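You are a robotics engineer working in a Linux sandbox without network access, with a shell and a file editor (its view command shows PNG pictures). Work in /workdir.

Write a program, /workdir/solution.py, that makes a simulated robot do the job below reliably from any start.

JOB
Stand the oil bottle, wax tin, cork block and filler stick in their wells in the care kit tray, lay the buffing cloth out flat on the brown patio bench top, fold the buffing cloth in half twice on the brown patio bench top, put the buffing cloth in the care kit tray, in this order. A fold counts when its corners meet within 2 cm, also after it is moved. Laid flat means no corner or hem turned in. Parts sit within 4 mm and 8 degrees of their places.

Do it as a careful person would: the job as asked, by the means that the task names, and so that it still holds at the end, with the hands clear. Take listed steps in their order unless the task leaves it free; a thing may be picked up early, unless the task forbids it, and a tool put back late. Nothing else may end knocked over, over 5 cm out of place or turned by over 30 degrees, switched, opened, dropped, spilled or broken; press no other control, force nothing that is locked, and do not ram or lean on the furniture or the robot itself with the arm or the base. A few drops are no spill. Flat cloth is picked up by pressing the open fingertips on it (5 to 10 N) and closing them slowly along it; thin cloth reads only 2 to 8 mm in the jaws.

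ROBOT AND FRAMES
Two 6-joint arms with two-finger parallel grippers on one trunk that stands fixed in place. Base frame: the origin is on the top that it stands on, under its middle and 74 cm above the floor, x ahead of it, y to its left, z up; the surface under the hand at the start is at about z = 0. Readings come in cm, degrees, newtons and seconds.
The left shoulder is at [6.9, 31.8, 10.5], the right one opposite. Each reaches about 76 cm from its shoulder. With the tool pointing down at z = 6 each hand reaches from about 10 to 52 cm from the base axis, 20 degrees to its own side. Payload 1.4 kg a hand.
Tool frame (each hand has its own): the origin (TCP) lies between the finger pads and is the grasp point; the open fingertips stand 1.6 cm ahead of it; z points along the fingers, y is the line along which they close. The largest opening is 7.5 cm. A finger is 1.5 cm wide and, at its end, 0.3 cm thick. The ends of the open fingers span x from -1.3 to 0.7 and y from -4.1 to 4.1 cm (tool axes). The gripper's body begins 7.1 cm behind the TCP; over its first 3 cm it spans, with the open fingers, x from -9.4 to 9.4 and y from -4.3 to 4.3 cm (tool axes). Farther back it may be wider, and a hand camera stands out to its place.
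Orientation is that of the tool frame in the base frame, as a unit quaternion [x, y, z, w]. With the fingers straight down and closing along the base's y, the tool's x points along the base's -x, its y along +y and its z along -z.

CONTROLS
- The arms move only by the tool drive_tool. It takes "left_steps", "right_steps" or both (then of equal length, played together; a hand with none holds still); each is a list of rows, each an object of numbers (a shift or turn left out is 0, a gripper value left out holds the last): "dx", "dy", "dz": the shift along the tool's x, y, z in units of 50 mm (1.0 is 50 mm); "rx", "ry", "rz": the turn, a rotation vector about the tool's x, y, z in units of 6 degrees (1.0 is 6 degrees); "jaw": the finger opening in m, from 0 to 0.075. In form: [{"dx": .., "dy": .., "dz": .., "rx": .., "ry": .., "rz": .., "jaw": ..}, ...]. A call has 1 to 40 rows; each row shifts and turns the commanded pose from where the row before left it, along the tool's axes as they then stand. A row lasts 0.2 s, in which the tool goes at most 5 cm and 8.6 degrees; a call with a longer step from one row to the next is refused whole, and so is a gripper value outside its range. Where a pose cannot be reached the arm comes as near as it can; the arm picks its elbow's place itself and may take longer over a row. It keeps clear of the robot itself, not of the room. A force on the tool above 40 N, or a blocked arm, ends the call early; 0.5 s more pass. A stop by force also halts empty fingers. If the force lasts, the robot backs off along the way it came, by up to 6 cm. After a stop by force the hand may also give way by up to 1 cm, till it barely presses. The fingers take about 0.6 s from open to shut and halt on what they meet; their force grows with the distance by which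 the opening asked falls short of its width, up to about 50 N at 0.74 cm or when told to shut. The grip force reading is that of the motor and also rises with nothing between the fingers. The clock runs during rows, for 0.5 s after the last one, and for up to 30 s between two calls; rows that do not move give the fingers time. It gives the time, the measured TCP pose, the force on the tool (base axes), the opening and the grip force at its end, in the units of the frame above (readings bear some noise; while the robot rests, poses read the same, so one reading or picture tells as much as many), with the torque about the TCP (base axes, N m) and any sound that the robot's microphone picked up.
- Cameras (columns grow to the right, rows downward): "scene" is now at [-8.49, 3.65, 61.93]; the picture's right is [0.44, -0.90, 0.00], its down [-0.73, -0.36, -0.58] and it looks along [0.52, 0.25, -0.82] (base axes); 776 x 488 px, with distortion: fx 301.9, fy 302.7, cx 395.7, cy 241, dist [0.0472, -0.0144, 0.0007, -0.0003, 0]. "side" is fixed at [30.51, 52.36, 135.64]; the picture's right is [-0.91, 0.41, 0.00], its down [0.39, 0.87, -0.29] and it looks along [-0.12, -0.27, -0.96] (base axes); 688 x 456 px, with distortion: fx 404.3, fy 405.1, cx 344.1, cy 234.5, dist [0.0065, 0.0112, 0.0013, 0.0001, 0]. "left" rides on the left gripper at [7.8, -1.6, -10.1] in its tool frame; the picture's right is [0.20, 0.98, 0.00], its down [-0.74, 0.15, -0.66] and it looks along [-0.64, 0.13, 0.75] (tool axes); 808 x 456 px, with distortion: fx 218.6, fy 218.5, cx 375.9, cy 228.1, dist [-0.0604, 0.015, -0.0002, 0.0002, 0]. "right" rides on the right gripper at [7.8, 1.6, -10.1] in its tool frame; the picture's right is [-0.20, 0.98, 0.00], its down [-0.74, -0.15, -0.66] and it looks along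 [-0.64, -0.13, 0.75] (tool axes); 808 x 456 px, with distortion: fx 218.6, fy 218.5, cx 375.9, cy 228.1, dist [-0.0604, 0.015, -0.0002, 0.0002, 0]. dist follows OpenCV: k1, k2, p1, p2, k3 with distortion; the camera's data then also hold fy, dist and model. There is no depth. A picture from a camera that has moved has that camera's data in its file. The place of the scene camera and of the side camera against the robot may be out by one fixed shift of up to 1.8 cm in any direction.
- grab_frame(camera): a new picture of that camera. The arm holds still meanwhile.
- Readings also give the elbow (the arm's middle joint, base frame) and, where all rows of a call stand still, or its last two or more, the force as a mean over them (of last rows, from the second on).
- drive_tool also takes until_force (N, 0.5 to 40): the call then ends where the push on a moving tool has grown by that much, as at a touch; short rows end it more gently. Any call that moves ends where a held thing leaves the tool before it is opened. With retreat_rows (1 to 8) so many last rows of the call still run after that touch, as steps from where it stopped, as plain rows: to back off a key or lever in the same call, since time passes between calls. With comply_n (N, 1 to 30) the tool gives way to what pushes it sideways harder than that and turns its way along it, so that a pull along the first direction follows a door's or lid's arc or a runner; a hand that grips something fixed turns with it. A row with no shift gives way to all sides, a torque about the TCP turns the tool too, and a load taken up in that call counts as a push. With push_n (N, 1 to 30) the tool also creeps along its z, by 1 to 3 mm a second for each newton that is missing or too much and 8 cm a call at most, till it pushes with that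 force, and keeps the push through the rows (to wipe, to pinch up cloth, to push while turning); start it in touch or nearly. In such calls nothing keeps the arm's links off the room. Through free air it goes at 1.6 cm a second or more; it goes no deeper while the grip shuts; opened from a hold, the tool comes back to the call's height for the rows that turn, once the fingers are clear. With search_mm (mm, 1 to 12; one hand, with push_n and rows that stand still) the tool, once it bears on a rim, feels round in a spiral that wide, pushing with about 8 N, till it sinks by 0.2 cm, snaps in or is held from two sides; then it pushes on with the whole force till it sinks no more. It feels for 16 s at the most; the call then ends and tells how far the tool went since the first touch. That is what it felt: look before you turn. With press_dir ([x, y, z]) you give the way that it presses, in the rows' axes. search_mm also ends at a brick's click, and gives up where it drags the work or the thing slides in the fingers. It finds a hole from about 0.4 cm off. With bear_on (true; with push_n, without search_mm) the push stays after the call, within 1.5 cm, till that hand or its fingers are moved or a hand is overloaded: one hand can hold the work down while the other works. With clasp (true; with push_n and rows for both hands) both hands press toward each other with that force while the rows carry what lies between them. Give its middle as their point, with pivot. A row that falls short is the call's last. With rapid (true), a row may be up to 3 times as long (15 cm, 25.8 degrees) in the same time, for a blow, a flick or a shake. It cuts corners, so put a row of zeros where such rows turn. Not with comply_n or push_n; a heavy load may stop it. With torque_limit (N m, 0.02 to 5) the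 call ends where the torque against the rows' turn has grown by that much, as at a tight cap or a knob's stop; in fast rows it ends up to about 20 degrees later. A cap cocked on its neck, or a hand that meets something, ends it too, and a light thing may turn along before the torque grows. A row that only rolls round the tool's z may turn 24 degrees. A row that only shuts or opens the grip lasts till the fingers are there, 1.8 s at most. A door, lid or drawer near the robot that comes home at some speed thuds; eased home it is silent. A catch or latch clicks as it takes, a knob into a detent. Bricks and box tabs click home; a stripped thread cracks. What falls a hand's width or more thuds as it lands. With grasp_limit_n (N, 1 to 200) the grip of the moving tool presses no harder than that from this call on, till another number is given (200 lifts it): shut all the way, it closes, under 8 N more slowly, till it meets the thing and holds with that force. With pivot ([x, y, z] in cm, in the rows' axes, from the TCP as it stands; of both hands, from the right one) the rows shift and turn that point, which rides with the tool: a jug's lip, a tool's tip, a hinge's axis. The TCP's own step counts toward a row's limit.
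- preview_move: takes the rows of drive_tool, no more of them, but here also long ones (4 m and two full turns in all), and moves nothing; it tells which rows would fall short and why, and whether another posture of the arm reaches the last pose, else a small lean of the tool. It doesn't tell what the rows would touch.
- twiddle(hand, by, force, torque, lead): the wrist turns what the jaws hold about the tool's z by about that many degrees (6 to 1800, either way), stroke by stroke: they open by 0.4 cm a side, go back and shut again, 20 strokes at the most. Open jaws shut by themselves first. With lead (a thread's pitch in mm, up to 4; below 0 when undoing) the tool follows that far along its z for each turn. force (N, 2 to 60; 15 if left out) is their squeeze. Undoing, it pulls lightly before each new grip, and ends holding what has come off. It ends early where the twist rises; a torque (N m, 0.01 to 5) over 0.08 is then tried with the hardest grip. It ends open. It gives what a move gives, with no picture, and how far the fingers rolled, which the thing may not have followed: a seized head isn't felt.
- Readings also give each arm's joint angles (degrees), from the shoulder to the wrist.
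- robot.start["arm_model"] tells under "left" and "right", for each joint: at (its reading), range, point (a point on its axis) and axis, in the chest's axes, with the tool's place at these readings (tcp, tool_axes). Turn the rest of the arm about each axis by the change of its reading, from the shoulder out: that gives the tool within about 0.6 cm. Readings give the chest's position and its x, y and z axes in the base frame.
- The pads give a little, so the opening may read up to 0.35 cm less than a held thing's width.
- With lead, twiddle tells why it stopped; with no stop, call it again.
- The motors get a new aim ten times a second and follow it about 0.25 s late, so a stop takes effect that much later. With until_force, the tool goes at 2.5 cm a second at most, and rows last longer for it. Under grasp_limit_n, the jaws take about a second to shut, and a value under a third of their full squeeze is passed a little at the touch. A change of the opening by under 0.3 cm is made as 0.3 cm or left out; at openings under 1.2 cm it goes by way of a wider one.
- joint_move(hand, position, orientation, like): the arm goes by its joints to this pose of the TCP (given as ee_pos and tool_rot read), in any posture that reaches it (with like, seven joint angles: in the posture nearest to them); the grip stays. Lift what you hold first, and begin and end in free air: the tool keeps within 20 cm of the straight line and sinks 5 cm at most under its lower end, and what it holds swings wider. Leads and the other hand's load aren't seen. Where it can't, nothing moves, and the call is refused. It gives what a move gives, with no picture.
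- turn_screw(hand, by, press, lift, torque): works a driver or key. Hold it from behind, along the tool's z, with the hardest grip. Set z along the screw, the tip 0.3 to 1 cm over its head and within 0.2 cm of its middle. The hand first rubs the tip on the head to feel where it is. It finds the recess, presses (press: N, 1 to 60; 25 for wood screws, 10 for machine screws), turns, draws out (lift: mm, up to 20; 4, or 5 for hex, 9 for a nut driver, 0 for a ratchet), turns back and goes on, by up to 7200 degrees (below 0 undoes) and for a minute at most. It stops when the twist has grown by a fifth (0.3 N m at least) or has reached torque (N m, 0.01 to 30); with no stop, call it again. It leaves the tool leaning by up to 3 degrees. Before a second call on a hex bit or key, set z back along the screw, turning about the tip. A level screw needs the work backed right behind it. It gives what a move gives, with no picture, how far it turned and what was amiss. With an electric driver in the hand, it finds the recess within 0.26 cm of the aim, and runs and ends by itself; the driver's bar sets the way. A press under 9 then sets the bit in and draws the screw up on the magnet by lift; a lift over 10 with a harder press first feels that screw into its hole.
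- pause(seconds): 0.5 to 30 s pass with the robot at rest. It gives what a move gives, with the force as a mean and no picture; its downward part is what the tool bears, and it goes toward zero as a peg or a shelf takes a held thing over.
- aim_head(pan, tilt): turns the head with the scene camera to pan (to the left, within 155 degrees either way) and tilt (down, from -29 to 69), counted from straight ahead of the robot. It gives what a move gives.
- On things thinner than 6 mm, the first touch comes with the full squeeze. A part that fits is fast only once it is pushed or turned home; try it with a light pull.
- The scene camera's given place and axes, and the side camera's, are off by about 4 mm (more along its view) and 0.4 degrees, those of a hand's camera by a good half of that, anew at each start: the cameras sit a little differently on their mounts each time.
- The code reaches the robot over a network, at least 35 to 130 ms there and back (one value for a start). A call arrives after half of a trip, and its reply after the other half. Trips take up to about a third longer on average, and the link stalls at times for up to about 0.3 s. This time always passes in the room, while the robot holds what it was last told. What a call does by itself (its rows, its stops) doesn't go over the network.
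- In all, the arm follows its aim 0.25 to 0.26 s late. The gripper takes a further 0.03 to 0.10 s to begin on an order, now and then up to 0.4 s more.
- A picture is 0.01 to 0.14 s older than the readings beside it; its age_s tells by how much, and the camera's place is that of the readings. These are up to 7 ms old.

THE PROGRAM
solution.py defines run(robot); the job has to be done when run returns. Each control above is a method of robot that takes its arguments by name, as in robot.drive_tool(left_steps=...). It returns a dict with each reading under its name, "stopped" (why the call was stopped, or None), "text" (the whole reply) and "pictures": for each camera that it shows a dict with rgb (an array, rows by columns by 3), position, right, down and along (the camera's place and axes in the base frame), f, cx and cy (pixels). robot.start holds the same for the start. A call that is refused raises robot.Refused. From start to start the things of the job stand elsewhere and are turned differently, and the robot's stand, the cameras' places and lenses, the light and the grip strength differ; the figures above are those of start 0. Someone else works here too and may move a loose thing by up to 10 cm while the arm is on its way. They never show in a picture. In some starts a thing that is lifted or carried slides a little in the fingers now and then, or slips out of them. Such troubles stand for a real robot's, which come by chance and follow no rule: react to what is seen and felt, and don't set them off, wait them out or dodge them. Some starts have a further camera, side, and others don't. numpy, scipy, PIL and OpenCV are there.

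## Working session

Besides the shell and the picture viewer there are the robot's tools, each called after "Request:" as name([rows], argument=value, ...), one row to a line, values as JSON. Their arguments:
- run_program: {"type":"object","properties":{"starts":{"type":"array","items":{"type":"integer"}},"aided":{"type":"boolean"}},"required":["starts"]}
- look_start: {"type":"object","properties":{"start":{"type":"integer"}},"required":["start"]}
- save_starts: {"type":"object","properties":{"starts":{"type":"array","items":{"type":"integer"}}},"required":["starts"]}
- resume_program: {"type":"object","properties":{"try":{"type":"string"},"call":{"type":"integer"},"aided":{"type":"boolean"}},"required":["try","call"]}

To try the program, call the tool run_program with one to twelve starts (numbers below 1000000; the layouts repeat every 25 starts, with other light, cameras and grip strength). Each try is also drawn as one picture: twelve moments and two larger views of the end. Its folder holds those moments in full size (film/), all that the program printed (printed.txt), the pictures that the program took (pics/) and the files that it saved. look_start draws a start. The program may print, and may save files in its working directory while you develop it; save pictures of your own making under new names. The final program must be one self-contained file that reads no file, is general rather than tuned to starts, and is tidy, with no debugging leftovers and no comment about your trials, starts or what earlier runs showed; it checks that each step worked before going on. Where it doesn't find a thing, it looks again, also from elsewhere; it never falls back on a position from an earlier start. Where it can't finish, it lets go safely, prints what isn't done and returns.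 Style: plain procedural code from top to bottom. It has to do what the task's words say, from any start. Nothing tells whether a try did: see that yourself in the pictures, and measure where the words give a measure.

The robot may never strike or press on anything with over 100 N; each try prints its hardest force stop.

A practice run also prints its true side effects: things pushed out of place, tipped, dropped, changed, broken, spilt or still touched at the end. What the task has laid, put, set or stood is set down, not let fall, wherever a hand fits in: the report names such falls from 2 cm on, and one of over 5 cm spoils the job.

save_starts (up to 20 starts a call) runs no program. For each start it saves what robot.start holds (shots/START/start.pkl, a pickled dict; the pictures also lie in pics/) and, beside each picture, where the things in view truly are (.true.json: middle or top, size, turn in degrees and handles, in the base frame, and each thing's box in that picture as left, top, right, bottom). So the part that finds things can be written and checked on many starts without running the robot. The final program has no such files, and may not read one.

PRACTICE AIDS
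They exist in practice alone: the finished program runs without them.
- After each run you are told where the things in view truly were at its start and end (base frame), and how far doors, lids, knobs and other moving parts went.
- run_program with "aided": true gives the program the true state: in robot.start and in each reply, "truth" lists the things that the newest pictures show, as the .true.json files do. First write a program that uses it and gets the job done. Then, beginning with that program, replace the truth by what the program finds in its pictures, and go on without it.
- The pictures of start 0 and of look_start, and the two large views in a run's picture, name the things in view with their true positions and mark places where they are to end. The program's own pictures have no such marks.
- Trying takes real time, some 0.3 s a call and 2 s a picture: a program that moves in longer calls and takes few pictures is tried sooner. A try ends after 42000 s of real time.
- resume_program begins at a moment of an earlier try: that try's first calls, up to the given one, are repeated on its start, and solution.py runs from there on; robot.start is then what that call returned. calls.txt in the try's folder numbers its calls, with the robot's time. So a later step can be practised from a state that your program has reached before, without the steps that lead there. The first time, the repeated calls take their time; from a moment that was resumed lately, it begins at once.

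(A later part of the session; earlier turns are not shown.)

```bash
cd /workdir/dev; cat src/72_pinch.py; cat src/40_motion.py
```

```text
# --------------------------------------------------------------------------- pinching the cloth


def pinch_pose(job, hand, point, yaw, room=1.2):
    """The most upright clear pose, short of a straight arm, with level fingertips on a point and the tool turned to a heading."""
    level, options = float(ground_level(job, at_height(point, 0))), []
    for pitch in range(-36, 41, 4):
        poses = [tip_pose(at_height(point, level + z), attitude(yaw, pitch)) for z in (0, 4)]
        joints = [joints_for(job, hand, pose, 6) for pose in poses]
        if all(q is not None for q in joints):
            options.append((abs(pitch - 1) + max(0, STRETCHED - joints[0][2]), poses))
    return next((poses[0] for _, poses in sorted(options, key=lambda option: option[0]) if clearance(job, hand, poses, 5).min() > room), None)


def pinch_near(job, hand, shape, target, yaw, margin, skews):
    """The cost and pose of the best pinch near a point of the outline, with both fingertips well on the cloth.

    skews gives the cost of each turn of the tool away from the heading yaw.
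    """
    points = shape.points[np.linalg.norm(shape.points - target, axis=1) < 8]
    options = []
    for skew, cost in skews.items():
        across = direction(yaw + skew + 90) * PINCH_OPENING / 2
        fits = np.min([depth_in(shape, points + side * across) for side in (-1, 0, 1)], axis=0) > margin
        if fits.any():
            point = points[np.argmin(np.linalg.norm(points - target, axis=1) + 100 * ~fits)]
            pose = pinch_pose(job, hand, point, yaw + skew)
            if pose:
                failures = sum(norm(point - spot) < 2.5 for spot in job.failed_spots)
                options.append((cost + norm(point - target) + 5 * (1 + pose[1][2, 2]) + 4 * failures, pose))
    return min(options, key=lambda option: option[0], default=(math.inf, None))


def yaw_of(pose):
    return wrap(heading(pose[1][:, 1]) - 90)


def bear_down(job, spots, forces, heights=(), shares=(0.6, 1)):
    """Bring the fingertips down at these poses through these heights and press with growing shares of these forces."""
    follow(job, {hand: [must_reach(job, hand, above(pose, z)) for z in (*heights, *[0.1] * len(shares))] for hand, pose in spots.items()},
           forces={hand: np.r_[np.zeros(len(heights)), shares] * forces[hand] for hand in spots})


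def press(job, spots, forces):
    """Settle just over these poses, then put the fingertips down and press with these forces."""
    come_to(job, {hand: above(pose, 1.6) for hand, pose in spots.items()})
    bear_down(job, spots, forces, (1.2, 0.7, 0.3, 0.1), (0.2, 0.5, 0.8, 1))


def shut_along(job, spots, force, opening, pressed=True):
    """Close the pressed fingertips slowly to an opening; should a call be stopped, press again and go on."""
    for _ in range(8):
        try:
            if not pressed:
                bear_down(job, spots, dict.fromkeys(spots, force))
            steps = 1 + int(max(width(job, hand) - opening for hand in spots) / 0.45)
            return set_jaws(job, {hand: np.linspace(width(job, hand), opening, steps + 1)[1:] if opening else [0] * 3
                                  for hand in spots}, grasp_limit_n=200)
        except Trouble:
            pressed = False


def pinch(job, spots, force=7.0, gathered=1.3):
    """Press the open fingertips on the cloth at these poses and close them along it, easing off for the last squeeze."""
    press(job, spots, dict.fromkeys(spots, force))
    shut_along(job, spots, force, gathered)
    shut_along(job, spots, 4.0, 0, False)


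def holds_cloth(job, hand):
    return 0.185 < width(job, hand) < 3


def let_go(job, hands, opening=PINCH_OPENING, rise=6.0):
    """Open the fingers and lift them off the cloth."""
    set_jaws(job, {hand: [opening] for hand in hands})
    carry(job, {hand: [tip_of(tool(job, hand)) + rise * UP] for hand in hands}, step=2)


def stroke(job, spots, shifts, jaws=None, force=3.0, rise=6.0):
    """Press the fingertips lightly on the cloth at these poses and slide them along the bench."""
    paths = {}
    for hand, pose in spots.items():
        poses = [pose] + [nearest_pose(job, hand, tip_of(pose) + at_height(share * shifts[hand], 0.1), pose[1], job.q[hand])
                          for share in np.linspace(0.2, 1, 5)]
        last = np.argmin(np.r_[clearance(job, hand, poses[1:], PINCH_OPENING + 0.5), 0] > 0.9)
        paths[hand] = [must_reach(job, hand, poses[min(k, last)]) for k in range(1, 6)]
    follow(job, paths, jaws, dict.fromkeys(paths, [force] * 5))
    carry(job, {hand: [tip_of(tool(job, hand)) + rise * UP] for hand in spots}, step=2)


def hover(job, shape, spots, opening):
    """Take the hands over poses on the cloth, and let their cameras correct their aim by its shape, if that is given."""
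    travel(job, {hand: above(pose, 4) for hand, pose in spots.items()}, dict.fromkeys(spots, opening))
    if shape:
        note(job, job.robot.pause(seconds=0.5))
        for hand in spots:
            aim_by_cloth(job, hand, shape)


def take(job, shape, spots, aim=True):
    """Pinch the cloth at these poses; a hand that comes up empty tries again a little further in."""
    job.failed_spots += [tip_of(pose)[:2] for pose in spots.values()]
    hover(job, shape if aim else None, spots, PINCH_OPENING)
    for attempt in range(1, 4):
        pinch(job, spots)
        spots = {hand: (pose[0] + at_height(0.6 * unit(shape.middle - tip_of(pose)[:2]), 0), pose[1])
                 for hand, pose in spots.items() if not holds_cloth(job, hand)}
        if not spots:
            return
        let_go(job, spots, PINCH_OPENING + 0.4 * attempt, 3.5)
    raise Trouble("the fingers don't get hold of the cloth")


def landing_pose(job, hand, point, yaw):
    """A clear pose with level fingertips on a point, turned from this heading by as little as the arm needs."""
    for turn in sorted(range(-112, 113, 8), key=abs):
        pose = pinch_pose(job, hand, point, yaw + turn, 1.5)
        if pose:
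            return pose
    raise Trouble(f"the {hand} hand can't get down at {np.round(point, 1)}")


def lay_start(landing, way, height, swing=0.0):
    """Where the fingertips wait before they lay the cloth along a way that ends at the landing pose."""
    return tip_of(landing) + at_height(swing * unit(way) - way, height + swing / 4)


def draw_down(job, landings, way, height, swing=0.0, profile=SWOOP):
    """Draw the hanging cloth down along the bench; a swing back first makes its lower edge land further behind."""
    shares, levels = np.array(profile)
    curve = np.c_[np.outer(shares - 1, way), np.maximum(levels * height, 1.5)]
    lengths = np.r_[0, np.cumsum(np.linalg.norm(np.diff(curve, axis=0), axis=1))]
    marks = np.r_[np.arange(0 if swing else 2, lengths[-1] - 4, 3.9), lengths[-1] - np.array([3.5, 1.6, 0.5, 0])]
    offsets = [at_height(share * swing * unit(way) - way, height + swing / 4) for share in (0.62, 0.24) if swing]
    offsets += list(np.array([np.interp(marks, lengths, values) for values in curve.T]).T)
    paths = {}
    for hand, landing in landings.items():
        start, paths[hand] = tool(job, hand), [job.q[hand]]
        for offset, share in zip(offsets, np.clip((np.arange(len(offsets)) - 1) / (len(offsets) - 4), 0, 1)):
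            pose = nearest_pose(job, hand, tip_of(landing) + offset, blend(start, landing, share)[1], paths[hand][-1])
            paths[hand].append(must_reach(job, hand, pose))
    follow(job, {hand: path[1:] for hand, path in paths.items()})


def put_cloth_down(job):
    """After a mishap, lower what the hands may still hold, beside the tray or where they are, and get them clear."""
    for _ in range(4):
        tips = {hand: tip_of(tool(job, hand)) for hand in HANDS}
        high = {hand: tip for hand, tip in tips.items() if width(job, hand) < 3 and tip[2] > 6}
        try:
            if high:
                middle = np.mean(list(high.values()), axis=0)
                shift = at_height((36, -20) if len(high) == 2 or "right" in high else (30, left_lane(job) - 8), middle[2]) - middle
                shift *= middle[1] < 40
                carry(job, {hand: [tip + shift, at_height(tip + shift, 4)] for hand, tip in high.items()},
                      {hand: attitude(bearing(hand, tip + shift), 20) for hand, tip in high.items()})
            low = [hand for hand in HANDS if width(job, hand) < 3 or tip_of(tool(job, hand))[2] < 3]
            return let_go(job, low) if low else None
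        except Trouble:
            pass
    set_jaws(job, {hand: [PINCH_OPENING] for hand in HANDS})
# --------------------------------------------------------------------------- moving


class Trouble(Exception):
    """A step didn't go as planned; its text says how."""


def read_pose(reading, hand):
    return np.array(reading[hand + "_ee_pos"], float), Rotation.from_quat(reading[hand + "_tool_rot"]).as_matrix()


def note(job, reading):
    """Keep the readings of a reply."""
    job.reading = reading
    for hand, side in zip(HANDS, (-1, 1)):
        j = reading[hand + "_joint angles"]
        job.q[hand] = np.array([side * j[0], j[1], j[3] - 90, j[4] - 90, -side * (j[5] - 90), -side * j[6]])


def tool(job, hand):
    return true_pose(job, hand, job.q[hand])


def width(job, hand):
    return job.reading[hand + "_width"]


def reachable(job, hand, pose):
    return joints_for(job, hand, pose) is not None


def row_between(a, b):
    shift, turn = a[1].T @ (b[0] - a[0]) / 5, rotvec(a[1].T @ b[1]) / 6
    return dict(zip(("dx", "dy", "dz", "rx", "ry", "rz"), np.r_[shift, turn].round(6).tolist()))


def steps_between(a, b, step, turn):
    return max(norm(b[0] - a[0]) / step, norm(rotvec(a[1].T @ b[1])) / turn)


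def drive(job, rows, **options):
    """Play rows; gives why the call was stopped or fell short, and then the arms are commanded to where they are."""
    try:
        note(job, job.robot.drive_tool(**{hand + "_steps": steps for hand, steps in rows.items()}, **options))
    except job.robot.Refused as refusal:
        raise Trouble(refusal)
    problem = job.reading["stopped"] or next((line for line in job.reading["text"].splitlines() if "out of reach" in line), None)
    if problem:
        job.command.update({hand: read_pose(job.reading, hand) for hand in (HANDS if job.reading["stopped"] else rows)})
    return problem


def send(job, commands, jaws=None, **options):
    """Play equally long lists of commanded poses, splitting the steps that are too long for a row.

    jaws gives a hand's opening, or a list of openings for its steps. Cloth that shifts between the fingers
    stops a call as a lost thing does; then the rest is played on.
    """
    count, openings = len(next(iter(commands.values()))), {hand: np.atleast_1d(opening) for hand, opening in (jaws or {}).items()}
    poses, hands, done, stops = {hand: commands.get(hand, [job.command[hand]] * count) for hand in HANDS}, list(commands), 0, 0
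    while done < count:
        rows, steps, last = {hand: [] for hand in hands}, [], dict(job.command)
        for k in range(done, count):
            pieces = 1 + int(max(steps_between(last[hand], poses[hand][k], 4.8, 8.3) for hand in hands))
            if len(steps) + pieces > 40 and steps:
                break
            steps += [k] * pieces
            for hand in hands:
                between = [blend(last[hand], poses[hand][k], piece / pieces) for piece in range(pieces + 1)]
                rows[hand] += [row_between(a, b) for a, b in zip(between, between[1:])]
                last[hand] = poses[hand][k]
                if hand in openings and (k < len(openings[hand]) or stops and k == done):
                    rows[hand][-pieces]["jaw"] = min(float(openings[hand][min(k, len(openings[hand]) - 1)]), 7.5) / 100
        previous, job.command, done = job.command, last, steps[-1] + 1
        try:
            problem = drive(job, rows, **options)
        except Trouble:
            job.command = previous
            raise
        if problem:
            row = re.search(r"row (\d+).*held thing left", problem)
            if not row or not job.on_cloth or stops > 8:
                raise Trouble(problem)
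            hands, done, stops = HANDS, steps[min(int(row[1]), len(steps)) - 1], stops + 1


def give(hand, q, force):
    """How far the soft joints give way when the fingertips bear down with a force."""
    tips = [tip_of(forward(hand, q + 0.1 * step))[2] for step in np.r_[np.zeros((1, 6)), np.eye(6)]]
    return np.degrees(force * np.degrees((np.array(tips[1:]) - tips[0]) / 0.1) / 100 / STIFFNESS)


def keeps_apart(job, paths, apart=1.2):
    """Whether the arms stay that far apart along these paths, or at least come no nearer than they are."""
    least = min(apart, arm_gap(job, job.q) - 0.3)
    return all(arm_gap(job, {**job.q, **dict(zip(paths, step))}) > least for step in zip(*paths.values()))


def follow(job, paths, jaws=None, forces=None, apart=1.2, **options):
    """Take the joints through equally long paths, each command leading by the joint's friction.

    forces tells for each hand and step how hard the fingertips are to bear down.
    """
    if not keeps_apart(job, paths, apart):
        raise Trouble("the arms would meet")
    commands = {}
    for hand, path in paths.items():
        previous, commanded = job.q[hand], inverse(hand, job.command[hand])
        lead = 0 if commanded is None else np.clip(commanded - previous, -FRICTION_LAG, FRICTION_LAG)
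        commands[hand] = []
        for k, q in enumerate(path):
            aim = q - give(hand, q, forces[hand][k]) if forces else q
            moves = np.abs(aim - previous) > 0.04
            lead, previous = np.where(moves, np.sign(aim - previous) * FRICTION_LAG, lead), np.where(moves, aim, previous)
            commands[hand].append(forward(hand, aim + lead))
    send(job, commands, jaws, **options)


def learn_drift(job, hand, q, share=0.25):
    """After a free move to these joint angles, correct what the arm is believed to be commanded to."""
    wanted, reached = forward(hand, q), forward(hand, job.q[hand])
    miss = np.r_[reached[0] - wanted[0], rotvec(reached[1] @ wanted[1].T)]
    job.command[hand] = nudge(job.command[hand], miss * max(share, 0.8 * (norm(miss[:3]) > 0.6)))
    return norm(miss[:3])


def eased(length):
    """Shares of a way of so many full steps, with shorter steps at both ends."""
    speeds = np.r_[0.35, 0.7, np.ones(max(0, math.ceil(length - 1.8))), 0.6, 0.3] if length > 1 else np.ones(2)
    return np.cumsum(speeds) / speeds.sum()


def must_reach(job, hand, pose):
    q = joints_for(job, hand, pose, -8)
    if q is None:
        raise Trouble(f"the {hand} hand can't reach {pose[0].round(1)}")
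    return np.clip(q, JOINT_LOW, JOINT_HIGH)


def glide(job, routes, step=2.5, jaws=None):
    """Move the hands in straight lines through their routes' poses, in step with each other."""
    routes = {hand: [tool(job, hand), *route] for hand, route in routes.items()}
    legs = np.max([[steps_between(a, b, step, 6) + 1e-6 for a, b in zip(route, route[1:])] for route in routes.values()], axis=0)
    marks = np.interp(eased(legs.sum()) * legs.sum(), np.r_[0, np.cumsum(legs)], np.arange(len(legs) + 1))
    places = [(min(int(mark), len(legs) - 1), mark) for mark in marks]
    follow(job, {hand: [must_reach(job, hand, blend(route[leg], route[leg + 1], mark - leg)) for leg, mark in places]
                 for hand, route in routes.items()}, jaws)


def joint_paths(job, routes, step=3.5):
    """Paths that turn each joint evenly from one pose of a route to the next, in step with each other."""
    stops = {hand: np.array([job.q[hand], *(must_reach(job, hand, pose) for pose in route)]) for hand, route in routes.items()}
    legs = 1e-6
    for hand, qs in stops.items():
        poses = [[forward(hand, q) for q in np.linspace(a, b, 5)] for a, b in zip(qs, qs[1:])]
        legs = np.maximum(legs, [4 * max(steps_between(a, b, step, 7) for a, b in zip(leg, leg[1:])) for leg in poses])
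    marks = eased(legs.sum()) * legs.sum()
    return {hand: np.array([np.interp(marks, np.r_[0, np.cumsum(legs)], joint) for joint in qs.T]).T
            for hand, qs in stops.items()}


def raised(job, hand, pose, height):
    """The pose lifted straight up till the fingertips are at least at that height."""
    tip = tip_of(pose)
    return pose if tip[2] >= height else nearest_pose(job, hand, at_height(tip, height), pose[1], joints_for(job, hand, pose))


def spare_room(job, hand, path, opening):
    """By how much a path clears everything beyond the berth that is wanted; that is less near its two ends."""
    poses = [true_pose(job, hand, q) for q in (job.q[hand], *path)]
    tips, room = np.array([tip_of(pose) for pose in poses]), clearance(job, hand, poses, opening)
    spare = []
    for values, wanted in ((room, 2.5), (tips[:, 2], 6.0)):
        allowed = [values[end] - 0.3 + 0.4 * np.linalg.norm(tips[:, :2] - tips[end, :2], axis=1) for end in (0, -1)]
        spare.append((values - np.minimum(wanted, np.min(allowed, axis=0))).min())
    return min(spare)


def travel(job, goals, jaws=None):
    """Take the hands to their goals through free air, going as high as it takes to clear everything."""
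    options = []
    for height in (0, 8, 10.5, 13, 16, 20, 25, 30):
        paths = joint_paths(job, {hand: [raised(job, hand, pose, height * share) for pose, share in (
            (tool(job, hand), 0.5), (tool(job, hand), 1), (goal, 1), (goal, 0.5), (goal, 0))] for hand, goal in goals.items()})
        options.append((min(spare_room(job, hand, path, max(width(job, hand), (jaws or {}).get(hand, 0)))
                            for hand, path in paths.items()), paths))
        if options[-1][0] >= 0:
            break
    spare, paths = max(options, key=lambda option: option[0])
    if spare < -1.2:
        raise Trouble("there is no free way for the hand")
    if len(goals) == 2 and not keeps_apart(job, paths):
        for hand in HANDS if keeps_apart(job, {"left": paths["left"]}) else HANDS[::-1]:
            travel(job, {hand: goals[hand]}, jaws and {hand: jaws[hand]})
        return
    follow(job, paths, jaws)
    if max(learn_drift(job, hand, path[-1]) for hand, path in paths.items()) > 3.5:
        raise Trouble("a hand didn't get to its place")


def carry(job, routes, axes=None, step=2.5):
    """Move the fingertips in straight lines through points, the tools keeping as near as they can to these axes."""
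    poses = {hand: [] for hand in routes}
    for hand, route in routes.items():
        start, q = tool(job, hand), job.q[hand]
        points = np.array([tip_of(start), *route], float)
        for along in np.arange(1, 3 * len(route) + 1) / 3:
            tip = np.array([np.interp(along, np.arange(len(points)), values) for values in points.T])
            wanted = blend(start, (start[0], axes[hand]), min(1.0, along / min(2, len(route))))[1] if axes else start[1]
            poses[hand].append(nearest_pose(job, hand, tip, wanted, q))
            q = must_reach(job, hand, poses[hand][-1])
    follow(job, joint_paths(job, poses, step))


def come_to(job, goals, step=1.5):
    """Go straight to poses nearby, let the arms settle and learn how far they fall short."""
    glide(job, {hand: [pose] for hand, pose in goals.items()}, step)
    note(job, job.robot.pause(seconds=0.5))
    for hand, pose in goals.items():
        learn_drift(job, hand, must_reach(job, hand, pose), 0.5)


def set_jaws(job, openings, **options):
    """Open or shut the fingers of still hands through these lists of openings."""
    send(job, {hand: [job.command[hand]] * len(steps) for hand, steps in openings.items()}, openings, **options)


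def bearing(hand, point):
    return heading(point[:2] - ARM_BASE[hand][:2])


def within_reach(job, hand, pose, margin=4.0):
    """The pose, with the tool tipped outward by as little as it takes for the arm to get there."""
    axis = -rot_z(bearing(hand, pose[0]))[:, 1]
    for tip in np.arange(0, 100, 1.5):
        tipped = pose[0], rot(axis * tip) @ pose[1]
        if joints_for(job, hand, tipped, margin) is not None:
            return tipped
    raise Trouble(f"the {hand} hand can't reach {pose[0].round(1)}")


def nearest_pose(job, hand, tip, axes, q=None):
    """The pose with the fingertips at a point whose axes come as near to these as the arm allows without going straight."""
    exact = joints_for(job, hand, tip_pose(tip, axes), 7)
    if exact is not None and exact[2] > STRETCHED:
        return tip_pose(tip, axes)
    low, high = joint_low(tip[2] + 1.6) + 7, JOINT_HIGH - 7
    q = np.array([bearing(hand, tip), 20, -10, -60, 0, 0]) if q is None else np.clip(q, low + 0.1, high - 0.1)

    def misfit(q):
        pose = true_pose(job, hand, q)
        out = (pose[0] - pose[1] @ TOOL_OFFSET - ARM_BASE[hand])[:2] @ direction(q[0])
        return np.r_[(tip_of(pose) - tip) * 60, rotvec(pose[1] @ axes.T), 30 * max(0, 5 - out), 2 * max(0, STRETCHED - q[2])]

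    pose = true_pose(job, hand, least_squares(misfit, q, bounds=(low, high), max_nfev=40, ftol=1e-4).x)
    if norm(tip_of(pose) - tip) > 0.5:
        raise Trouble(f"the {hand} hand can't reach {np.round(tip, 1)}")
    return pose


def easy_pose(job, hand, point, roll=0.0, pitch=0.0):
    """The tool at a point, tipped outward by that pitch or as much more as it takes to get there."""
    point = np.asarray(point, float)
    return within_reach(job, hand, (point, rot_z(bearing(hand, point)) @ rot_y(-pitch) @ rot_z(roll) @ DOWN))


def rest_pose(job, hand, angle=None):
    """Raised and turned outward, clear of the work and of the scene camera's view of it."""
    angle = (55 if hand == "left" else -70) if angle is None else angle
    return easy_pose(job, hand, at_height(ARM_BASE[hand][:2] + 30 * direction(angle), 24), pitch=30)


def park(job, hands=HANDS):
    away = {hand: rest_pose(job, hand) for hand in hands if norm(rest_pose(job, hand)[0] - tool(job, hand)[0]) > 3}
    if away:
        travel(job, away)
```

```bash
cd /workdir/dev; cat src/00_head.py src/70_cloth.py src/74_flatten.py src/90_run.py; cat x_all.py
```

```text
"""Stock the care kit tray: stand four parts in their wells, then flatten, fold and stow the cloth.

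Lengths are in cm and angles in degrees, in the robot's base frame unless said otherwise.
"""
import itertools
import math
import re
from types import SimpleNamespace

import cv2
import numpy as np
from scipy.optimize import least_squares
from scipy.spatial.transform import Rotation

HANDS = ("left", "right")
UP = np.array([0.0, 0.0, 1.0])
DOWN = np.diag([-1.0, 1.0, -1.0])

# The arms: pan, shoulder, elbow, wrist pitch, wrist side and roll.
ARM_BASE = {"left": np.array([6.0, 30.0, 10.5]), "right": np.array([6.0, -30.0, 10.5])}
SHOULDER_OUT, UPPER_ARM, WRIST_LINK = 2.0, 26.4, 7.4
FOREARM = np.array([24.5, 0.0, 6.0])
TOOL_OFFSET = np.array([4.4, 0.0, 16.63])
FINGERTIP = np.array([0.1, 0.0, 1.6])
JOINT_LOW = np.array([-148.0, -88.0, -68.0, -178.0, -88.0, -118.0])
JOINT_HIGH = np.array([148.0, 118.0, 57.0, -2.0, 88.0, 118.0])
STRETCHED = -46.0
FRICTION_LAG = np.array([0.37, 1.12, 0.86, 0.78, 0.7, 0.74])
STIFFNESS = np.array([80.0, 80.0, 80.0, 10.0, 10.0, 10.0])
# How far out an arm may be: its joints' zeros, its base's place, and its camera's place and aim.
ERROR_SPREAD = np.array([1.5, 1.5, 2.0, 2.5, 2.5, 4.0] + [2.0] * 3 + [0.15] * 3 + [0.3] * 3)
# Tool poses from which a hand's camera sees the tray: offset from the tray, pitch, side tilt and roll.
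CALIBRATION_VIEWS = {
    "left": (((0, 4, 20), 22, 0, 0), ((12, -4, 19), 27, 0, 0), ((8, 8, 19), 22, 0, -40),
             ((-2, -12, 20), 25, 0, 50), ((-6, 0, 18), 15, 20, 0)),
    "right": (((0, -14, 22), 35, 0, 0), ((-10, -14, 20), 22, 0, 0), ((-12, -8, 22), 30, 0, -40),
              ((6, -20, 20), 27, 0, 50), ((6, -24, 24), 35, 30, 40)),
}

# The tray, in its own frame: the origin is under its middle, x points to the rack with the wells.
TRAY_HALF, TRAY_HEIGHT, TRAY_FLOOR, RACK_TOP = (16.5, 12.8), 3.6, 0.6, 2.3
BAY_CENTRE, BAY_HALF = np.array([-3.93, 0.0]), (11.94, 12.17)
RACK_CENTRE, RACK_HALF = np.array([12.2, 0.0]), (3.67, 12.17)
TRAY_WALLS = (((-16.19, 0), (0.31, 12.8)), ((8.27, 0), (0.26, 12.8)), ((16.19, 0), (0.31, 12.8)),
              ((0, -12.49), (16.5, 0.31)), ((0, 12.49), (16.5, 0.31)))

# Colours against the bench's, as logarithms (brightness when lit from above, red over green, green over blue),
# and how loosely they hold: steel mirrors what is round it.
AMBER, BROWN, BLACK = (-0.1, 0.2, 0.3, 1), (-0.1, 0.02, 0.13, 1), (-0.35, -0.25, -0.25, 1)
STEEL, YELLOW, CORK = (0.15, -0.22, -0.12, 2.2), (0.31, -0.07, 0.7, 1), (0.25, -0.03, 0.11, 1)
GREY, GREEN, ORANGE = (0.5, -0.19, -0.17, 1), (0.1, -0.3, -0.16, 1), (0.24, 0.02, 0.16, 1)
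SHADE = np.array([-0.75, 0.07, 0.06])
# The parts in the order of the job. A size is a radius or two half sides; grip is how far above the foot
# the fingers end; sure is the score from which a sighting counts.
# A profile runs from the foot to the top's middle: share of the size, height, colour from there on.
PARTS = (
    SimpleNamespace(name="oil bottle", size=(1.95,), height=10.4, grip=4.0, sure=0.95, well=(2.08,), seat=np.array([12.28, -8.85]),
                    profile=((1, 0, BROWN), (1, 7.25, AMBER), (0.59, 8.55, BLACK), (0.59, 10.4, BLACK), (0, 10.4, None))),
    SimpleNamespace(name="wax tin", size=(2.7,), height=3.8, grip=2.05, sure=1.0, well=(2.83,), seat=np.array([12.28, -2.23]),
                    profile=((1, 0, STEEL), (1, 3.8, None), (0.91, 3.8, YELLOW), (0, 3.8, None))),
    SimpleNamespace(name="cork block", size=(2.8, 1.8), height=3.8, grip=2.05, sure=1.25, well=(2.95, 1.95), seat=np.array([12.28, 5.02]),
                    profile=((1, 0, CORK), (1, 3.8, CORK), (0, 3.8, None))),
    SimpleNamespace(name="filler stick", size=(0.9,), height=6.8, grip=4.3, sure=1.05, well=(1.03,), seat=np.array([12.28, 9.84]),
                    profile=((1, 0, GREY), (1, 2.0, GREEN), (1, 4.35, ORANGE), (1, 6.8, ORANGE), (0, 6.8, None))),
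)
GRIP_FORCE, GRIP_SLACK, RELEASE_SLACK = 40.0, 2.4, 1.0
CLOTH_SIDE, FOLDED_SIDE, PINCH_OPENING, RIDGE_OPENING, WIDE_OPENING = 35.0, 17.5, 4.0, 4.4, 7.4
# How much is missing at a corner that is bent up, or tucked under; the shear that the second fold takes out again.
BENT_GAP, TUCKED_GAP, WANTED_SHEAR = 1.3, 2.9, 0.25
LOOP_DEPTH = 2.2
# How hanging cloth is brought down, in shares of the way and of the height: onto the bench, or over its edge.
SWOOP = (0, 0.11, 0.4, 0.69, 0.89, 0.99, 1), (1, 0.91, 0.74, 0.54, 0.3, 0.1, 0)
DRAG = (0, 0, 0.14, 0.55, 0.84, 1), (1, 0.33, 0.32, 0.26, 0.08, 0)
# --------------------------------------------------------------------------- seeing the cloth


def yellowness(view):
    """Near 1 on the cloth, near 0 on wood and on white."""
    r, g, b = cv2.split(smooth(view, 0.7))
    return np.clip((g - b - 0.39 * (r - b)) / (g + b + 12) / 0.16, 0, 1) * (r > 0.9 * g)


def cloth_hue(view):
    """Like yellowness, but for close views, in which the cloth turns pale where it is seen at a slant."""
    r, g, b = cv2.split(smooth(view, 0.7))
    hue, sure = (g - b) / (np.abs(r - b) + 6), yellowness(view) > 0.9
    return np.clip(1 + (hue - (np.median(hue[sure]) if sure.any() else 0.7)) / 0.24, 0, 1) * (g - b > 0.14 * (g + b))


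def cloth_shape(job, view, z=0.2, least=0.5, cell=0.2):
    """The largest yellow patch, the tin aside, mapped on the level z, or None. Its outline runs anticlockwise."""
    tin = PARTS[1]
    hide_part(view, tin, seat_pose(job, tin))
    ground = grid_points((-25, 75), (-75, 100), cell, z)
    yellow = sample(yellowness(view) * ~view.hidden, project(view, ground))
    mask = cv2.morphologyEx((yellow > least).astype(np.uint8), cv2.MORPH_OPEN, np.ones((3, 3)))
    _, patches = cv2.connectedComponents(cv2.morphologyEx(mask, cv2.MORPH_CLOSE, np.ones((5, 5))))
    areas = np.bincount(patches.ravel(), ((yellow > 0.85) * (patches > 0)).ravel()) * cell ** 2
    if areas.max() < 30:
        return None
    contour = cv2.findContours((patches == areas.argmax()).astype(np.uint8), cv2.RETR_EXTERNAL, cv2.CHAIN_APPROX_NONE)[0][0]
    mask = cv2.drawContours(np.zeros_like(mask), [contour], 0, 1, -1)
    points = ground[mask > 0][:, :2]
    return SimpleNamespace(outline=ground[contour[:, 0, 1], contour[:, 0, 0], :2], points=points, middle=points.mean(0),
                           cover=len(points) * (cell / CLOTH_SIDE) ** 2, cell=cell, origin=ground[0, 0, :2], level=z,
                           depth=cv2.distanceTransform(mask, cv2.DIST_L2, 5) * cell)


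def depth_in(shape, points):
    """How far points lie inside the shape's outline."""
    return sample(shape.depth, ((points - shape.origin) / shape.cell)[..., ::-1])


def see_cloth(job):
    """Get the arms out of the way and look for the cloth: on the bench first, then to the sides."""
    park(job)
    shape = cloth_shape(job, look_towards(job, (36, -18)))
    if shape and shape.middle[1] < 25:
        return shape
    travel(job, {"left": rest_pose(job, "left", 0)})
    for place in ((10, 60), (30, 40), (30, -45)):
        shape = cloth_shape(job, look_towards(job, place))
        if shape:
            return shape
    raise Trouble("the cloth isn't in sight")


def bench_edge(job):
    """The x at which the reddish bench top ends ahead of the robot."""
    park(job)
    view, ground = look_towards(job, (36, -18)), grid_points((45, 75), (-36, -6), 0.25)
    r, g, _ = cv2.split(smooth(view, 1.0))
    redness = np.median(sample(np.log((r + 3) / (g + 3)), project(view, ground)), axis=1)
    return ground[4 + np.argmax(redness[:-8] - redness[8:]), 0, 0]


def hem_pixels(view, yellow, points, normals, reach):
    """Which of these points of an outline have the cloth's edge within reach along their normals, and the edge's pixels."""
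    pixels = project(view, points[:, None] + np.linspace(-reach, reach, 41)[:, None] * normals[:, None])
    inside = sample(yellow, pixels) > 0.5
    found = visible(view, pixels).all(1) & inside[:, :2].all(1) & ~inside[:, -2:].any(1)
    return found, project(view, points + ((inside.mean(1) - 0.5) * 2 * reach)[:, None] * normals)[found]


def aim_by_cloth(job, hand, shape):
    """Correct where the fingertips are reckoned to be, by the cloth's outline in the hand's picture."""
    job.errors[hand][6:9] -= job.aim[hand]
    job.aim[hand] = np.zeros(3)
    view, tip = look(job, hand), tip_of(tool(job, hand))
    reckoned, yellow, change = view.pose, cloth_hue(view), np.zeros(6)
    along = np.roll(shape.outline, -4, 0) - np.roll(shape.outline, 4, 0)
    normals = np.c_[along[:, 1], -along[:, 0], np.zeros(len(along))] / (np.linalg.norm(along, axis=1)[:, None] + 1e-9)
    points = np.c_[shape.outline, np.full(len(along), shape.level)]
    near = np.flatnonzero(np.linalg.norm(points - tip, axis=1) < 27)[::4]
    for reach in (2.4, 1.4, 1.0):
        found, pixels = hem_pixels(view, yellow, points[near], normals[near], reach)
        if found.sum() < 8:
            return
        seen, facing = points[near[found]], normals[near[found]]

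        def misfit(change):
            view.pose = nudge(reckoned, change)
            off = ((on_plane(view, pixels, shape.level) - seen) * facing).sum(1)
            return np.r_[off / (0.15 + np.linalg.norm(seen - tip, axis=1) / 70), change / (0.5, 0.5, 0.2, 0.3, 0.3, 0.5)]

        change = least_squares(misfit, change, loss="soft_l1", max_nfev=15).x
        view.pose = nudge(reckoned, change)
    job.aim[hand] = at_height(compose(view.pose, compose(invert(reckoned), (tip, np.eye(3))))[0] - tip, 0)
    job.errors[hand][6:9] += job.aim[hand]
    job.trace("aim", hand, job.aim[hand], change[2:], found.sum(), round(np.median(np.abs(misfit(change))), 1))


def cloth_reach(job, hand, line):
    """How far the cloth reaches to the left and to the right of a line through the fingertips, by the hand's camera."""
    view, frame = look(job, hand), (at_height(tip_of(tool(job, hand)), 0.2), rot_z(line))
    band, yellow = grid_points((0, 4), (8, 23), 0.1) * (1 if hand == "left" else -1, 1, 1), cloth_hue(view)
    inside = [sample(yellow, project(view, place_points(frame, band * (1, side, 1)))) > 0.5 for side in (1, -1)]
    return [8 + 0.1 * np.median(np.cumprod(rows | np.roll(rows, -6, 1) & (np.arange(rows.shape[1]) < 140), 1).sum(1)) for rows in inside]


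def sharp_corners(outline, most=125):
    """Indices of the points where an outline turns a corner of at most so many degrees."""
    ahead, behind = np.roll(outline, -18, 0) - outline, np.roll(outline, 18, 0) - outline
    angles = np.degrees(np.arctan2(ahead[:, 0] * behind[:, 1] - ahead[:, 1] * behind[:, 0], (ahead * behind).sum(1))) % 360
    angles += np.arange(len(angles)) * 1e-6
    least = np.min([np.roll(angles, shift) for shift in range(-15, 16)], axis=0)
    return np.flatnonzero((angles == least) & (angles < most))


def stretches(outline, corners, first, way):
    """Stretches of an outline from one of its corners, one way round: where each ends, how far it bows, and if at a corner."""
    order = (first + way * np.arange(len(outline) // 2)) % len(outline)
    points = outline[order] - outline[first]
    lengths = np.linalg.norm(points, axis=1) + 1e-9
    inward = way * np.tril(points[:, None, 0] * points[:, 1] - points[:, None, 1] * points[:, 0]) / lengths[:, None]
    bows = np.maximum(-inward, inward / 2).max(1)
    ends = {*np.flatnonzero(np.isin(order, corners)), *(np.argmax(lengths > length) for length in (21, 24.5, 28, 31.5))}
    return [(outline[order[end]], bows[end], order[end] in corners) for end in ends if 19 < lengths[end] < CLOTH_SIDE + 3]


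def four_sides(shape):
    """The quadrilateral that fits a shape: its corners, anticlockwise from the far left, the sides that follow them,
    how much cloth is missing at each corner, and how far the far side is shifted to the left against the near one."""
    centre, size, angle = cv2.minAreaRect(shape.outline.astype(np.float32))
    corners = cv2.boxPoints((centre, size, angle)).astype(float)
    turn = wrap(angle, 90)
    corners = corners[np.argsort([(heading(corner - centre) - turn) % 360 for corner in corners])]
    for band in (4.0, 2.0, 1.2):
        lines = []
        for a, b in zip(corners, np.roll(corners, -1, 0)):
            along, out = (shape.outline - a) @ unit(b - a) / norm(b - a), (shape.outline - a) @ direction(heading(b - a) - 90)
            points = shape.outline[(np.abs(along - 0.5) < 0.42) & (np.abs(out) < band)]
            dx, dy, x, y = cv2.fitLine(np.r_[points, [a, b]].astype(np.float32), cv2.DIST_L1, 0, 0.01, 0.01).ravel()
            lines.append((-dy, dx, dy * x - dx * y))
        crossings = np.cross(np.roll(lines, 1, 0), lines)
        corners = crossings[:, :2] / crossings[:, 2:]
    tips = np.array([shape.outline[np.argsort(shape.outline @ unit(shape.middle - corner))[:3]].mean(0) for corner in corners])
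    return SimpleNamespace(corners=corners, sides=np.linalg.norm(np.roll(corners, -1, 0) - corners, axis=1),
                           gaps=np.linalg.norm(shape.points - corners[:, None], axis=-1).min(1),
                           shear=(norm(tips[0] - tips[2]) - norm(tips[1] - tips[3])) / math.sqrt(2))
# --------------------------------------------------------------------------- laying the cloth out


def left_lane(job):
    """The y along which the left hand works beside the tray."""
    return min(place_points(job.tray, box_corners((-16.5, 16.5), (-12.8, 12.8), (0,)))[:, 1].min() - 6, -3.0)


def hem_place(job, hand, outward, apart):
    """Where a hand ends up that lays the cloth outward, as far as the left arm reaches, or inward."""
    lane = left_lane(job)
    far = ARM_BASE["left"][0] + math.sqrt(56.5 ** 2 - min(45.0, ARM_BASE["left"][1] - lane) ** 2)
    return np.array([far if outward else 21.5, lane - apart * (hand == "right")])


def round_base(hand, radius, angle, z):
    return at_height(ARM_BASE[hand][:2] + radius * direction(angle), z)


def draw_out(job, shape):
    """Lift the cloth by an outlying tip and draw it out along the bench; gives the way that its tail points."""
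    options = []
    for tip, hand in itertools.product(shape.outline[sharp_corners(shape.outline, 150)], HANDS):
        yaw = bearing(hand, tip) + wrap(heading(tip - shape.middle) - bearing(hand, tip), 180)
        cost, pose = pinch_near(job, hand, shape, tip, yaw, 1.6, {skew: abs(skew) / 30 for skew in range(-75, 76, 25)})
        options.append((cost - norm(tip - shape.middle) + 4 * (hand == "left"), hand, pose))
    _, hand, pose = min(options, key=lambda option: option[0], default=(0, None, None))
    if not pose:
        raise Trouble("the cloth is out of reach")
    take(job, shape, {hand: pose}, aim=False)
    head = np.array((20, -22) if hand == "left" else (24, -36))
    way, landing = head - (53, left_lane(job) - 1), landing_pose(job, hand, head, bearing(hand, head))
    start, finish = bearing(hand, pose[0]), lay_start(landing, way, 47)
    carry(job, {hand: [at_height(tip_of(pose), 20), round_base(hand, 29, start, 55)]}, {hand: attitude(start, 20)}, 3.5)
    arc = [easy_pose(job, hand, round_base(hand, 28, angle, 56), pitch=60) for angle in np.linspace(start, bearing(hand, finish), 4)[1:]]
    follow(job, joint_paths(job, {hand: arc}))
    carry(job, {hand: [finish]}, {hand: landing[1]})
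    note(job, job.robot.pause(seconds=2))
    draw_down(job, {hand: landing}, way, 47)
    let_go(job, [hand])
    return -unit(way)


def skew_costs(job, hand, outward):
    """The drawback of each turn of the jaws against the hem: askew they hold badly, and one that the arm
    can't keep till the end twists the corner."""
    skews = np.arange(-105 if hand == "left" else -45, 106, 15)
    kept = np.array([skew for skew in skews if pinch_pose(job, hand, hem_place(job, hand, outward, 31), skew, 1.5)] + [360])
    return {skew: 1.2 * abs(math.sin(math.radians(2 * skew))) + abs(skew) / 150 + np.abs(kept - skew).min() / 14 for skew in skews}


def plan_lay(job, shape, ends, skews):
    """How the left and the right hand take the cloth at two points of its outline and which way they lay it, or None."""
    yaw = wrap(heading(ends[0] - ends[1]) - 90)
    outward = (shape.middle - ends[0]) @ direction(yaw) < 0
    if abs(yaw) > 120:
        return None
    costs, poses = zip(*(pinch_near(job, hand, shape, end, yaw, 1.2, skews[hand, outward]) for hand, end in zip(HANDS, ends)))
    if not all(poses) or any(arm_gap(job, {hand: must_reach(job, hand, raised(job, hand, pose, height))
                                           for hand, pose in zip(HANDS, poses)}) < 3 for height in (0, 13)):
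        return None
    return SimpleNamespace(cost=sum(costs) + (not outward), spots=dict(zip(HANDS, poses)), yaw=yaw, outward=outward, ends=ends)


def choose_hold(job, shape, trail):
    """The plan to lift the cloth by a corner that has trailed, and as much of a hem beside it as lies open; or None."""
    edge, holds, best = shape.outline, [], (-math.inf, None)
    corners = sharp_corners(edge, 135)
    skews = {key: skew_costs(job, *key) for key in itertools.product(HANDS, (True, False))}
    for first, way in itertools.product(corners, (1, -1)):
        lag = (edge[corners] @ trail).max() - edge[first] @ trail
        for end, bow, at_corner in stretches(edge, corners, first, way):
            length = norm(end - edge[first])
            merit = min(length, CLOTH_SIDE) - 1.2 * max(0, lag - 2) - 2.5 * max(0, bow - 0.9 - 0.04 * length) + 5 * (at_corner and length > 31)
            holds += [(merit + 4 * (length < 31), (edge[first], end)), (merit, (end, edge[first]))]
    for merit, ends in sorted(holds, key=lambda hold: -hold[0]):
        plan = plan_lay(job, shape, ends, skews) if merit - 6 > max(best[0], -5) else None
        if plan and merit - plan.cost > best[0]:
            best = merit - plan.cost, plan
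    job.trace("hold", round(best[0], 1))
    return best[1]


def hands_apart(job):
    return norm(tip_of(tool(job, "left")) - tip_of(tool(job, "right")))


def stretch(job):
    """Draw the right hand away till the taut cloth holds it back; gives the distance between the hands."""
    tip, apart = tip_of(tool(job, "right")), hands_apart(job)
    for extra in np.arange(1.5, 1.25 * CLOTH_SIDE - apart, 1.5):
        carry(job, {"right": [tip - (0, extra, 0)]})
        if apart + extra - hands_apart(job) > 1.3:
            break
    return hands_apart(job)


def lay_out(job, shape, plan):
    """Lift the cloth with both hands, stretch it and draw it down on the bench; gives the way that its tail points."""
    def landings(apart):
        return {hand: landing_pose(job, hand, hem_place(job, hand, plan.outward, apart), yaw_of(plan.spots[hand]) - plan.yaw) for hand in HANDS}

    take(job, shape, plan.spots)
    start, height, swing, profile = (24, 33, 11, SWOOP) if plan.outward else (job.edge + 1.5, 36.5, 0, DRAG)
    way = np.array([hem_place(job, "left", plan.outward, 0)[0] - start, 0])
    spots, routes = landings(max(hands_apart(job) - 1, 17)), {}
    carry(job, {hand: [at_height(tip_of(tool(job, hand)), 13)] for hand in HANDS})
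    for hand in HANDS:
        first, last = tip_of(tool(job, hand)), lay_start(spots[hand], way, height, swing)
        routes[hand] = [at_height((first + last) / 2, 27), last]
    carry(job, routes, {hand: spots[hand][1] for hand in HANDS})
    spots = landings(stretch(job) - 0.3)
    job.trace("apart", round(hands_apart(job), 1), [(round(wrap(yaw_of(plan.spots[h]) - plan.yaw)), round(yaw_of(spots[h]))) for h in HANDS])
    draw_down(job, spots, way, height, swing, profile)
    bear_down(job, spots, dict.fromkeys(HANDS, 3.0), (0.8, 0.3), (0.2, 0.5, 0.8, 1))
    # The inner fingers stay put while the outer ones spread the corners.
    spread = {hand: spots[hand][1][:2, 1] * np.clip(spots[hand][1][:2, 1] @ (2 * np.sign(way[0]), side), -2.4, 2.4)
              for hand, side in zip(HANDS, (1.2, -2.4))}
    stroke(job, spots, spread, dict.fromkeys(HANDS, np.linspace(1.3, PINCH_OPENING + 0.5, 5)))
    return -unit(way)


def draw_diagonal(job, shape, quad, first):
    """Hold the cloth at both ends of a diagonal and draw these apart: right over a corner that is bent, else till it is square."""
    ends = dict(zip(HANDS, (first, first + 2)))
    ways = {hand: unit(quad.corners[end] - shape.middle) for hand, end in ends.items()}
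    spots = {hand: landing_pose(job, hand, quad.corners[end] - 5.5 * ways[hand], bearing(hand, quad.corners[end])) for hand, end in ends.items()}
    bent = [hand for hand, end in ends.items() if quad.gaps[end] > BENT_GAP]
    hover(job, shape if first else None, spots, 1.3)
    for hand in bent:
        press(job, spots, {**dict.fromkeys(HANDS, 7.0), hand: 2.0})
        stroke(job, {hand: spots[hand]}, {hand: 5.8 * ways[hand]}, force=2.0, rise=2.5)
        glide(job, {hand: [above(pose, 2.5)] for hand, pose in spots.items()})
    if not bent:
        wanted = hands_apart(job) + 0.7 * abs(quad.shear - WANTED_SHEAR) + 0.3
        press(job, spots, dict.fromkeys(HANDS, 2.5))
        for extra in np.arange(0.5, 3.6, 0.3):
            job.trace("  pull", round(extra, 1), round(hands_apart(job) - wanted, 2))
            if hands_apart(job) > wanted:
                break
            follow(job, {hand: [must_reach(job, hand, nearest_pose(job, hand, tip_of(pose) + at_height(extra * ways[hand], 0.1), pose[1], job.q[hand]))]
                         for hand, pose in spots.items()}, forces=dict.fromkeys(HANDS, [2.5]))
        carry(job, {hand: [tip_of(tool(job, hand)) + 5 * UP] for hand in HANDS}, step=2)


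def turn_round(job, shape, turn):
    """Turn the cloth where it lies by about a right angle, so that other corners come to the bench's edge."""
    touch = 9 * direction(90 - turn / 2)
    slide(job, shape.middle, np.array([37.0, -22.0]), turn, {"left": touch, "right": -touch}, 0, 5.0)


def spread_square(shape):
    """The quadrilateral of a cloth that is spread out and lies square to the robot, else None."""
    quad = four_sides(shape) if shape.cover > 0.93 else None
    fits = quad and 32 < quad.sides.min() and quad.sides.max() < 38 and abs(wrap(heading(quad.corners[0] - quad.corners[1]))) < 15
    return quad if fits else None


def lay_flat(job):
    """Lift and lay the cloth, each time by corners that trailed the time before, till it is seen to lie flat and square.

    A corner that is tucked under is made to trail over the bench's edge, which hooks it out.
    """
    trail, smoothed, best, stalls = np.zeros(2), 0, 0.0, 0
    for _ in range(40):
        try:
            shape = see_cloth(job)
            job.hook("flat", shape)
            best, stalls = (shape.cover, 0) if shape.cover > best + 0.03 else (best, stalls + 1)
            quad = spread_square(shape)
            if quad:
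                gap, worst, askew = quad.gaps.max(), quad.gaps.argmax(), quad.shear - WANTED_SHEAR
                if gap < BENT_GAP and shape.cover > 0.99 and quad.sides.min() > 34 and abs(askew) < 0.45 + 0.15 * smoothed:
                    return shape
                if smoothed < (2 if gap > BENT_GAP else 5) and gap < TUCKED_GAP:
                    smoothed += 1
                    draw_diagonal(job, shape, quad, worst % 2 if gap > BENT_GAP else int(askew > 0))
                    continue
                if gap > BENT_GAP:
                    trail = np.array([-1.0, 0.0])
                    if worst in (1, 2):
                        job.trace("turn tuck")
                        turn_round(job, shape, -85 if worst == 1 else 85)
                        shape = see_cloth(job)
                        job.hook("turned", shape)
            elif stalls >= 3 and 0.42 < shape.cover and best < 0.93:
                trail, best = np.zeros(2), 0.0
                job.trace("turn round")
                turn_round(job, shape, -80)
                continue
            smoothed, plan = 0, choose_hold(job, shape, trail) if shape.middle[1] < 25 else None
            if plan:
                job.trace("lay", np.array(plan.ends).round().tolist(), round(plan.yaw), plan.outward)
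            trail = lay_out(job, shape, plan) if plan else draw_out(job, shape)
            job.failed_spots = []
        except Trouble as trouble:
            job.trace("TROUBLE", trouble)
            put_cloth_down(job)
    raise Trouble("the cloth doesn't come to lie flat")
# --------------------------------------------------------------------------- the job


def run(robot):
    job = begin(robot)
    undone = [f"stand the {part.name} in its well" for part in PARTS] + ["lay out and fold the cloth", "put the cloth in the tray"]
    try:
        rise_clear(job)
        calibrate(job)
        for part in PARTS:
            stand_in_well(job, part)
            undone.pop(0)
        shape = fold_cloth(job)
        undone.pop(0)
        stow(job, shape)
        undone.pop(0)
        park(job)
    except Trouble as trouble:
        print(f"Stopped: {trouble}. Not done: {'; '.join(undone)}.")
import sys; sys.path.insert(0,'/workdir/dev')
from dbg import *
from x_fix import *
@guarded
def run(robot,box):
    B=core.begin
    def begin(r): job=B(r); box.append(job); hooks(job); return job
    core.begin=begin; core.print=log
    S=core.stand_in_well
    def stand(job,part): S(job,part); log('DONE',part.name,job.reading['time'],robot.calls)
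    core.stand_in_well=stand
    patch()
    core.run(robot); log('END',box[0].reading['time'],robot.calls)
```

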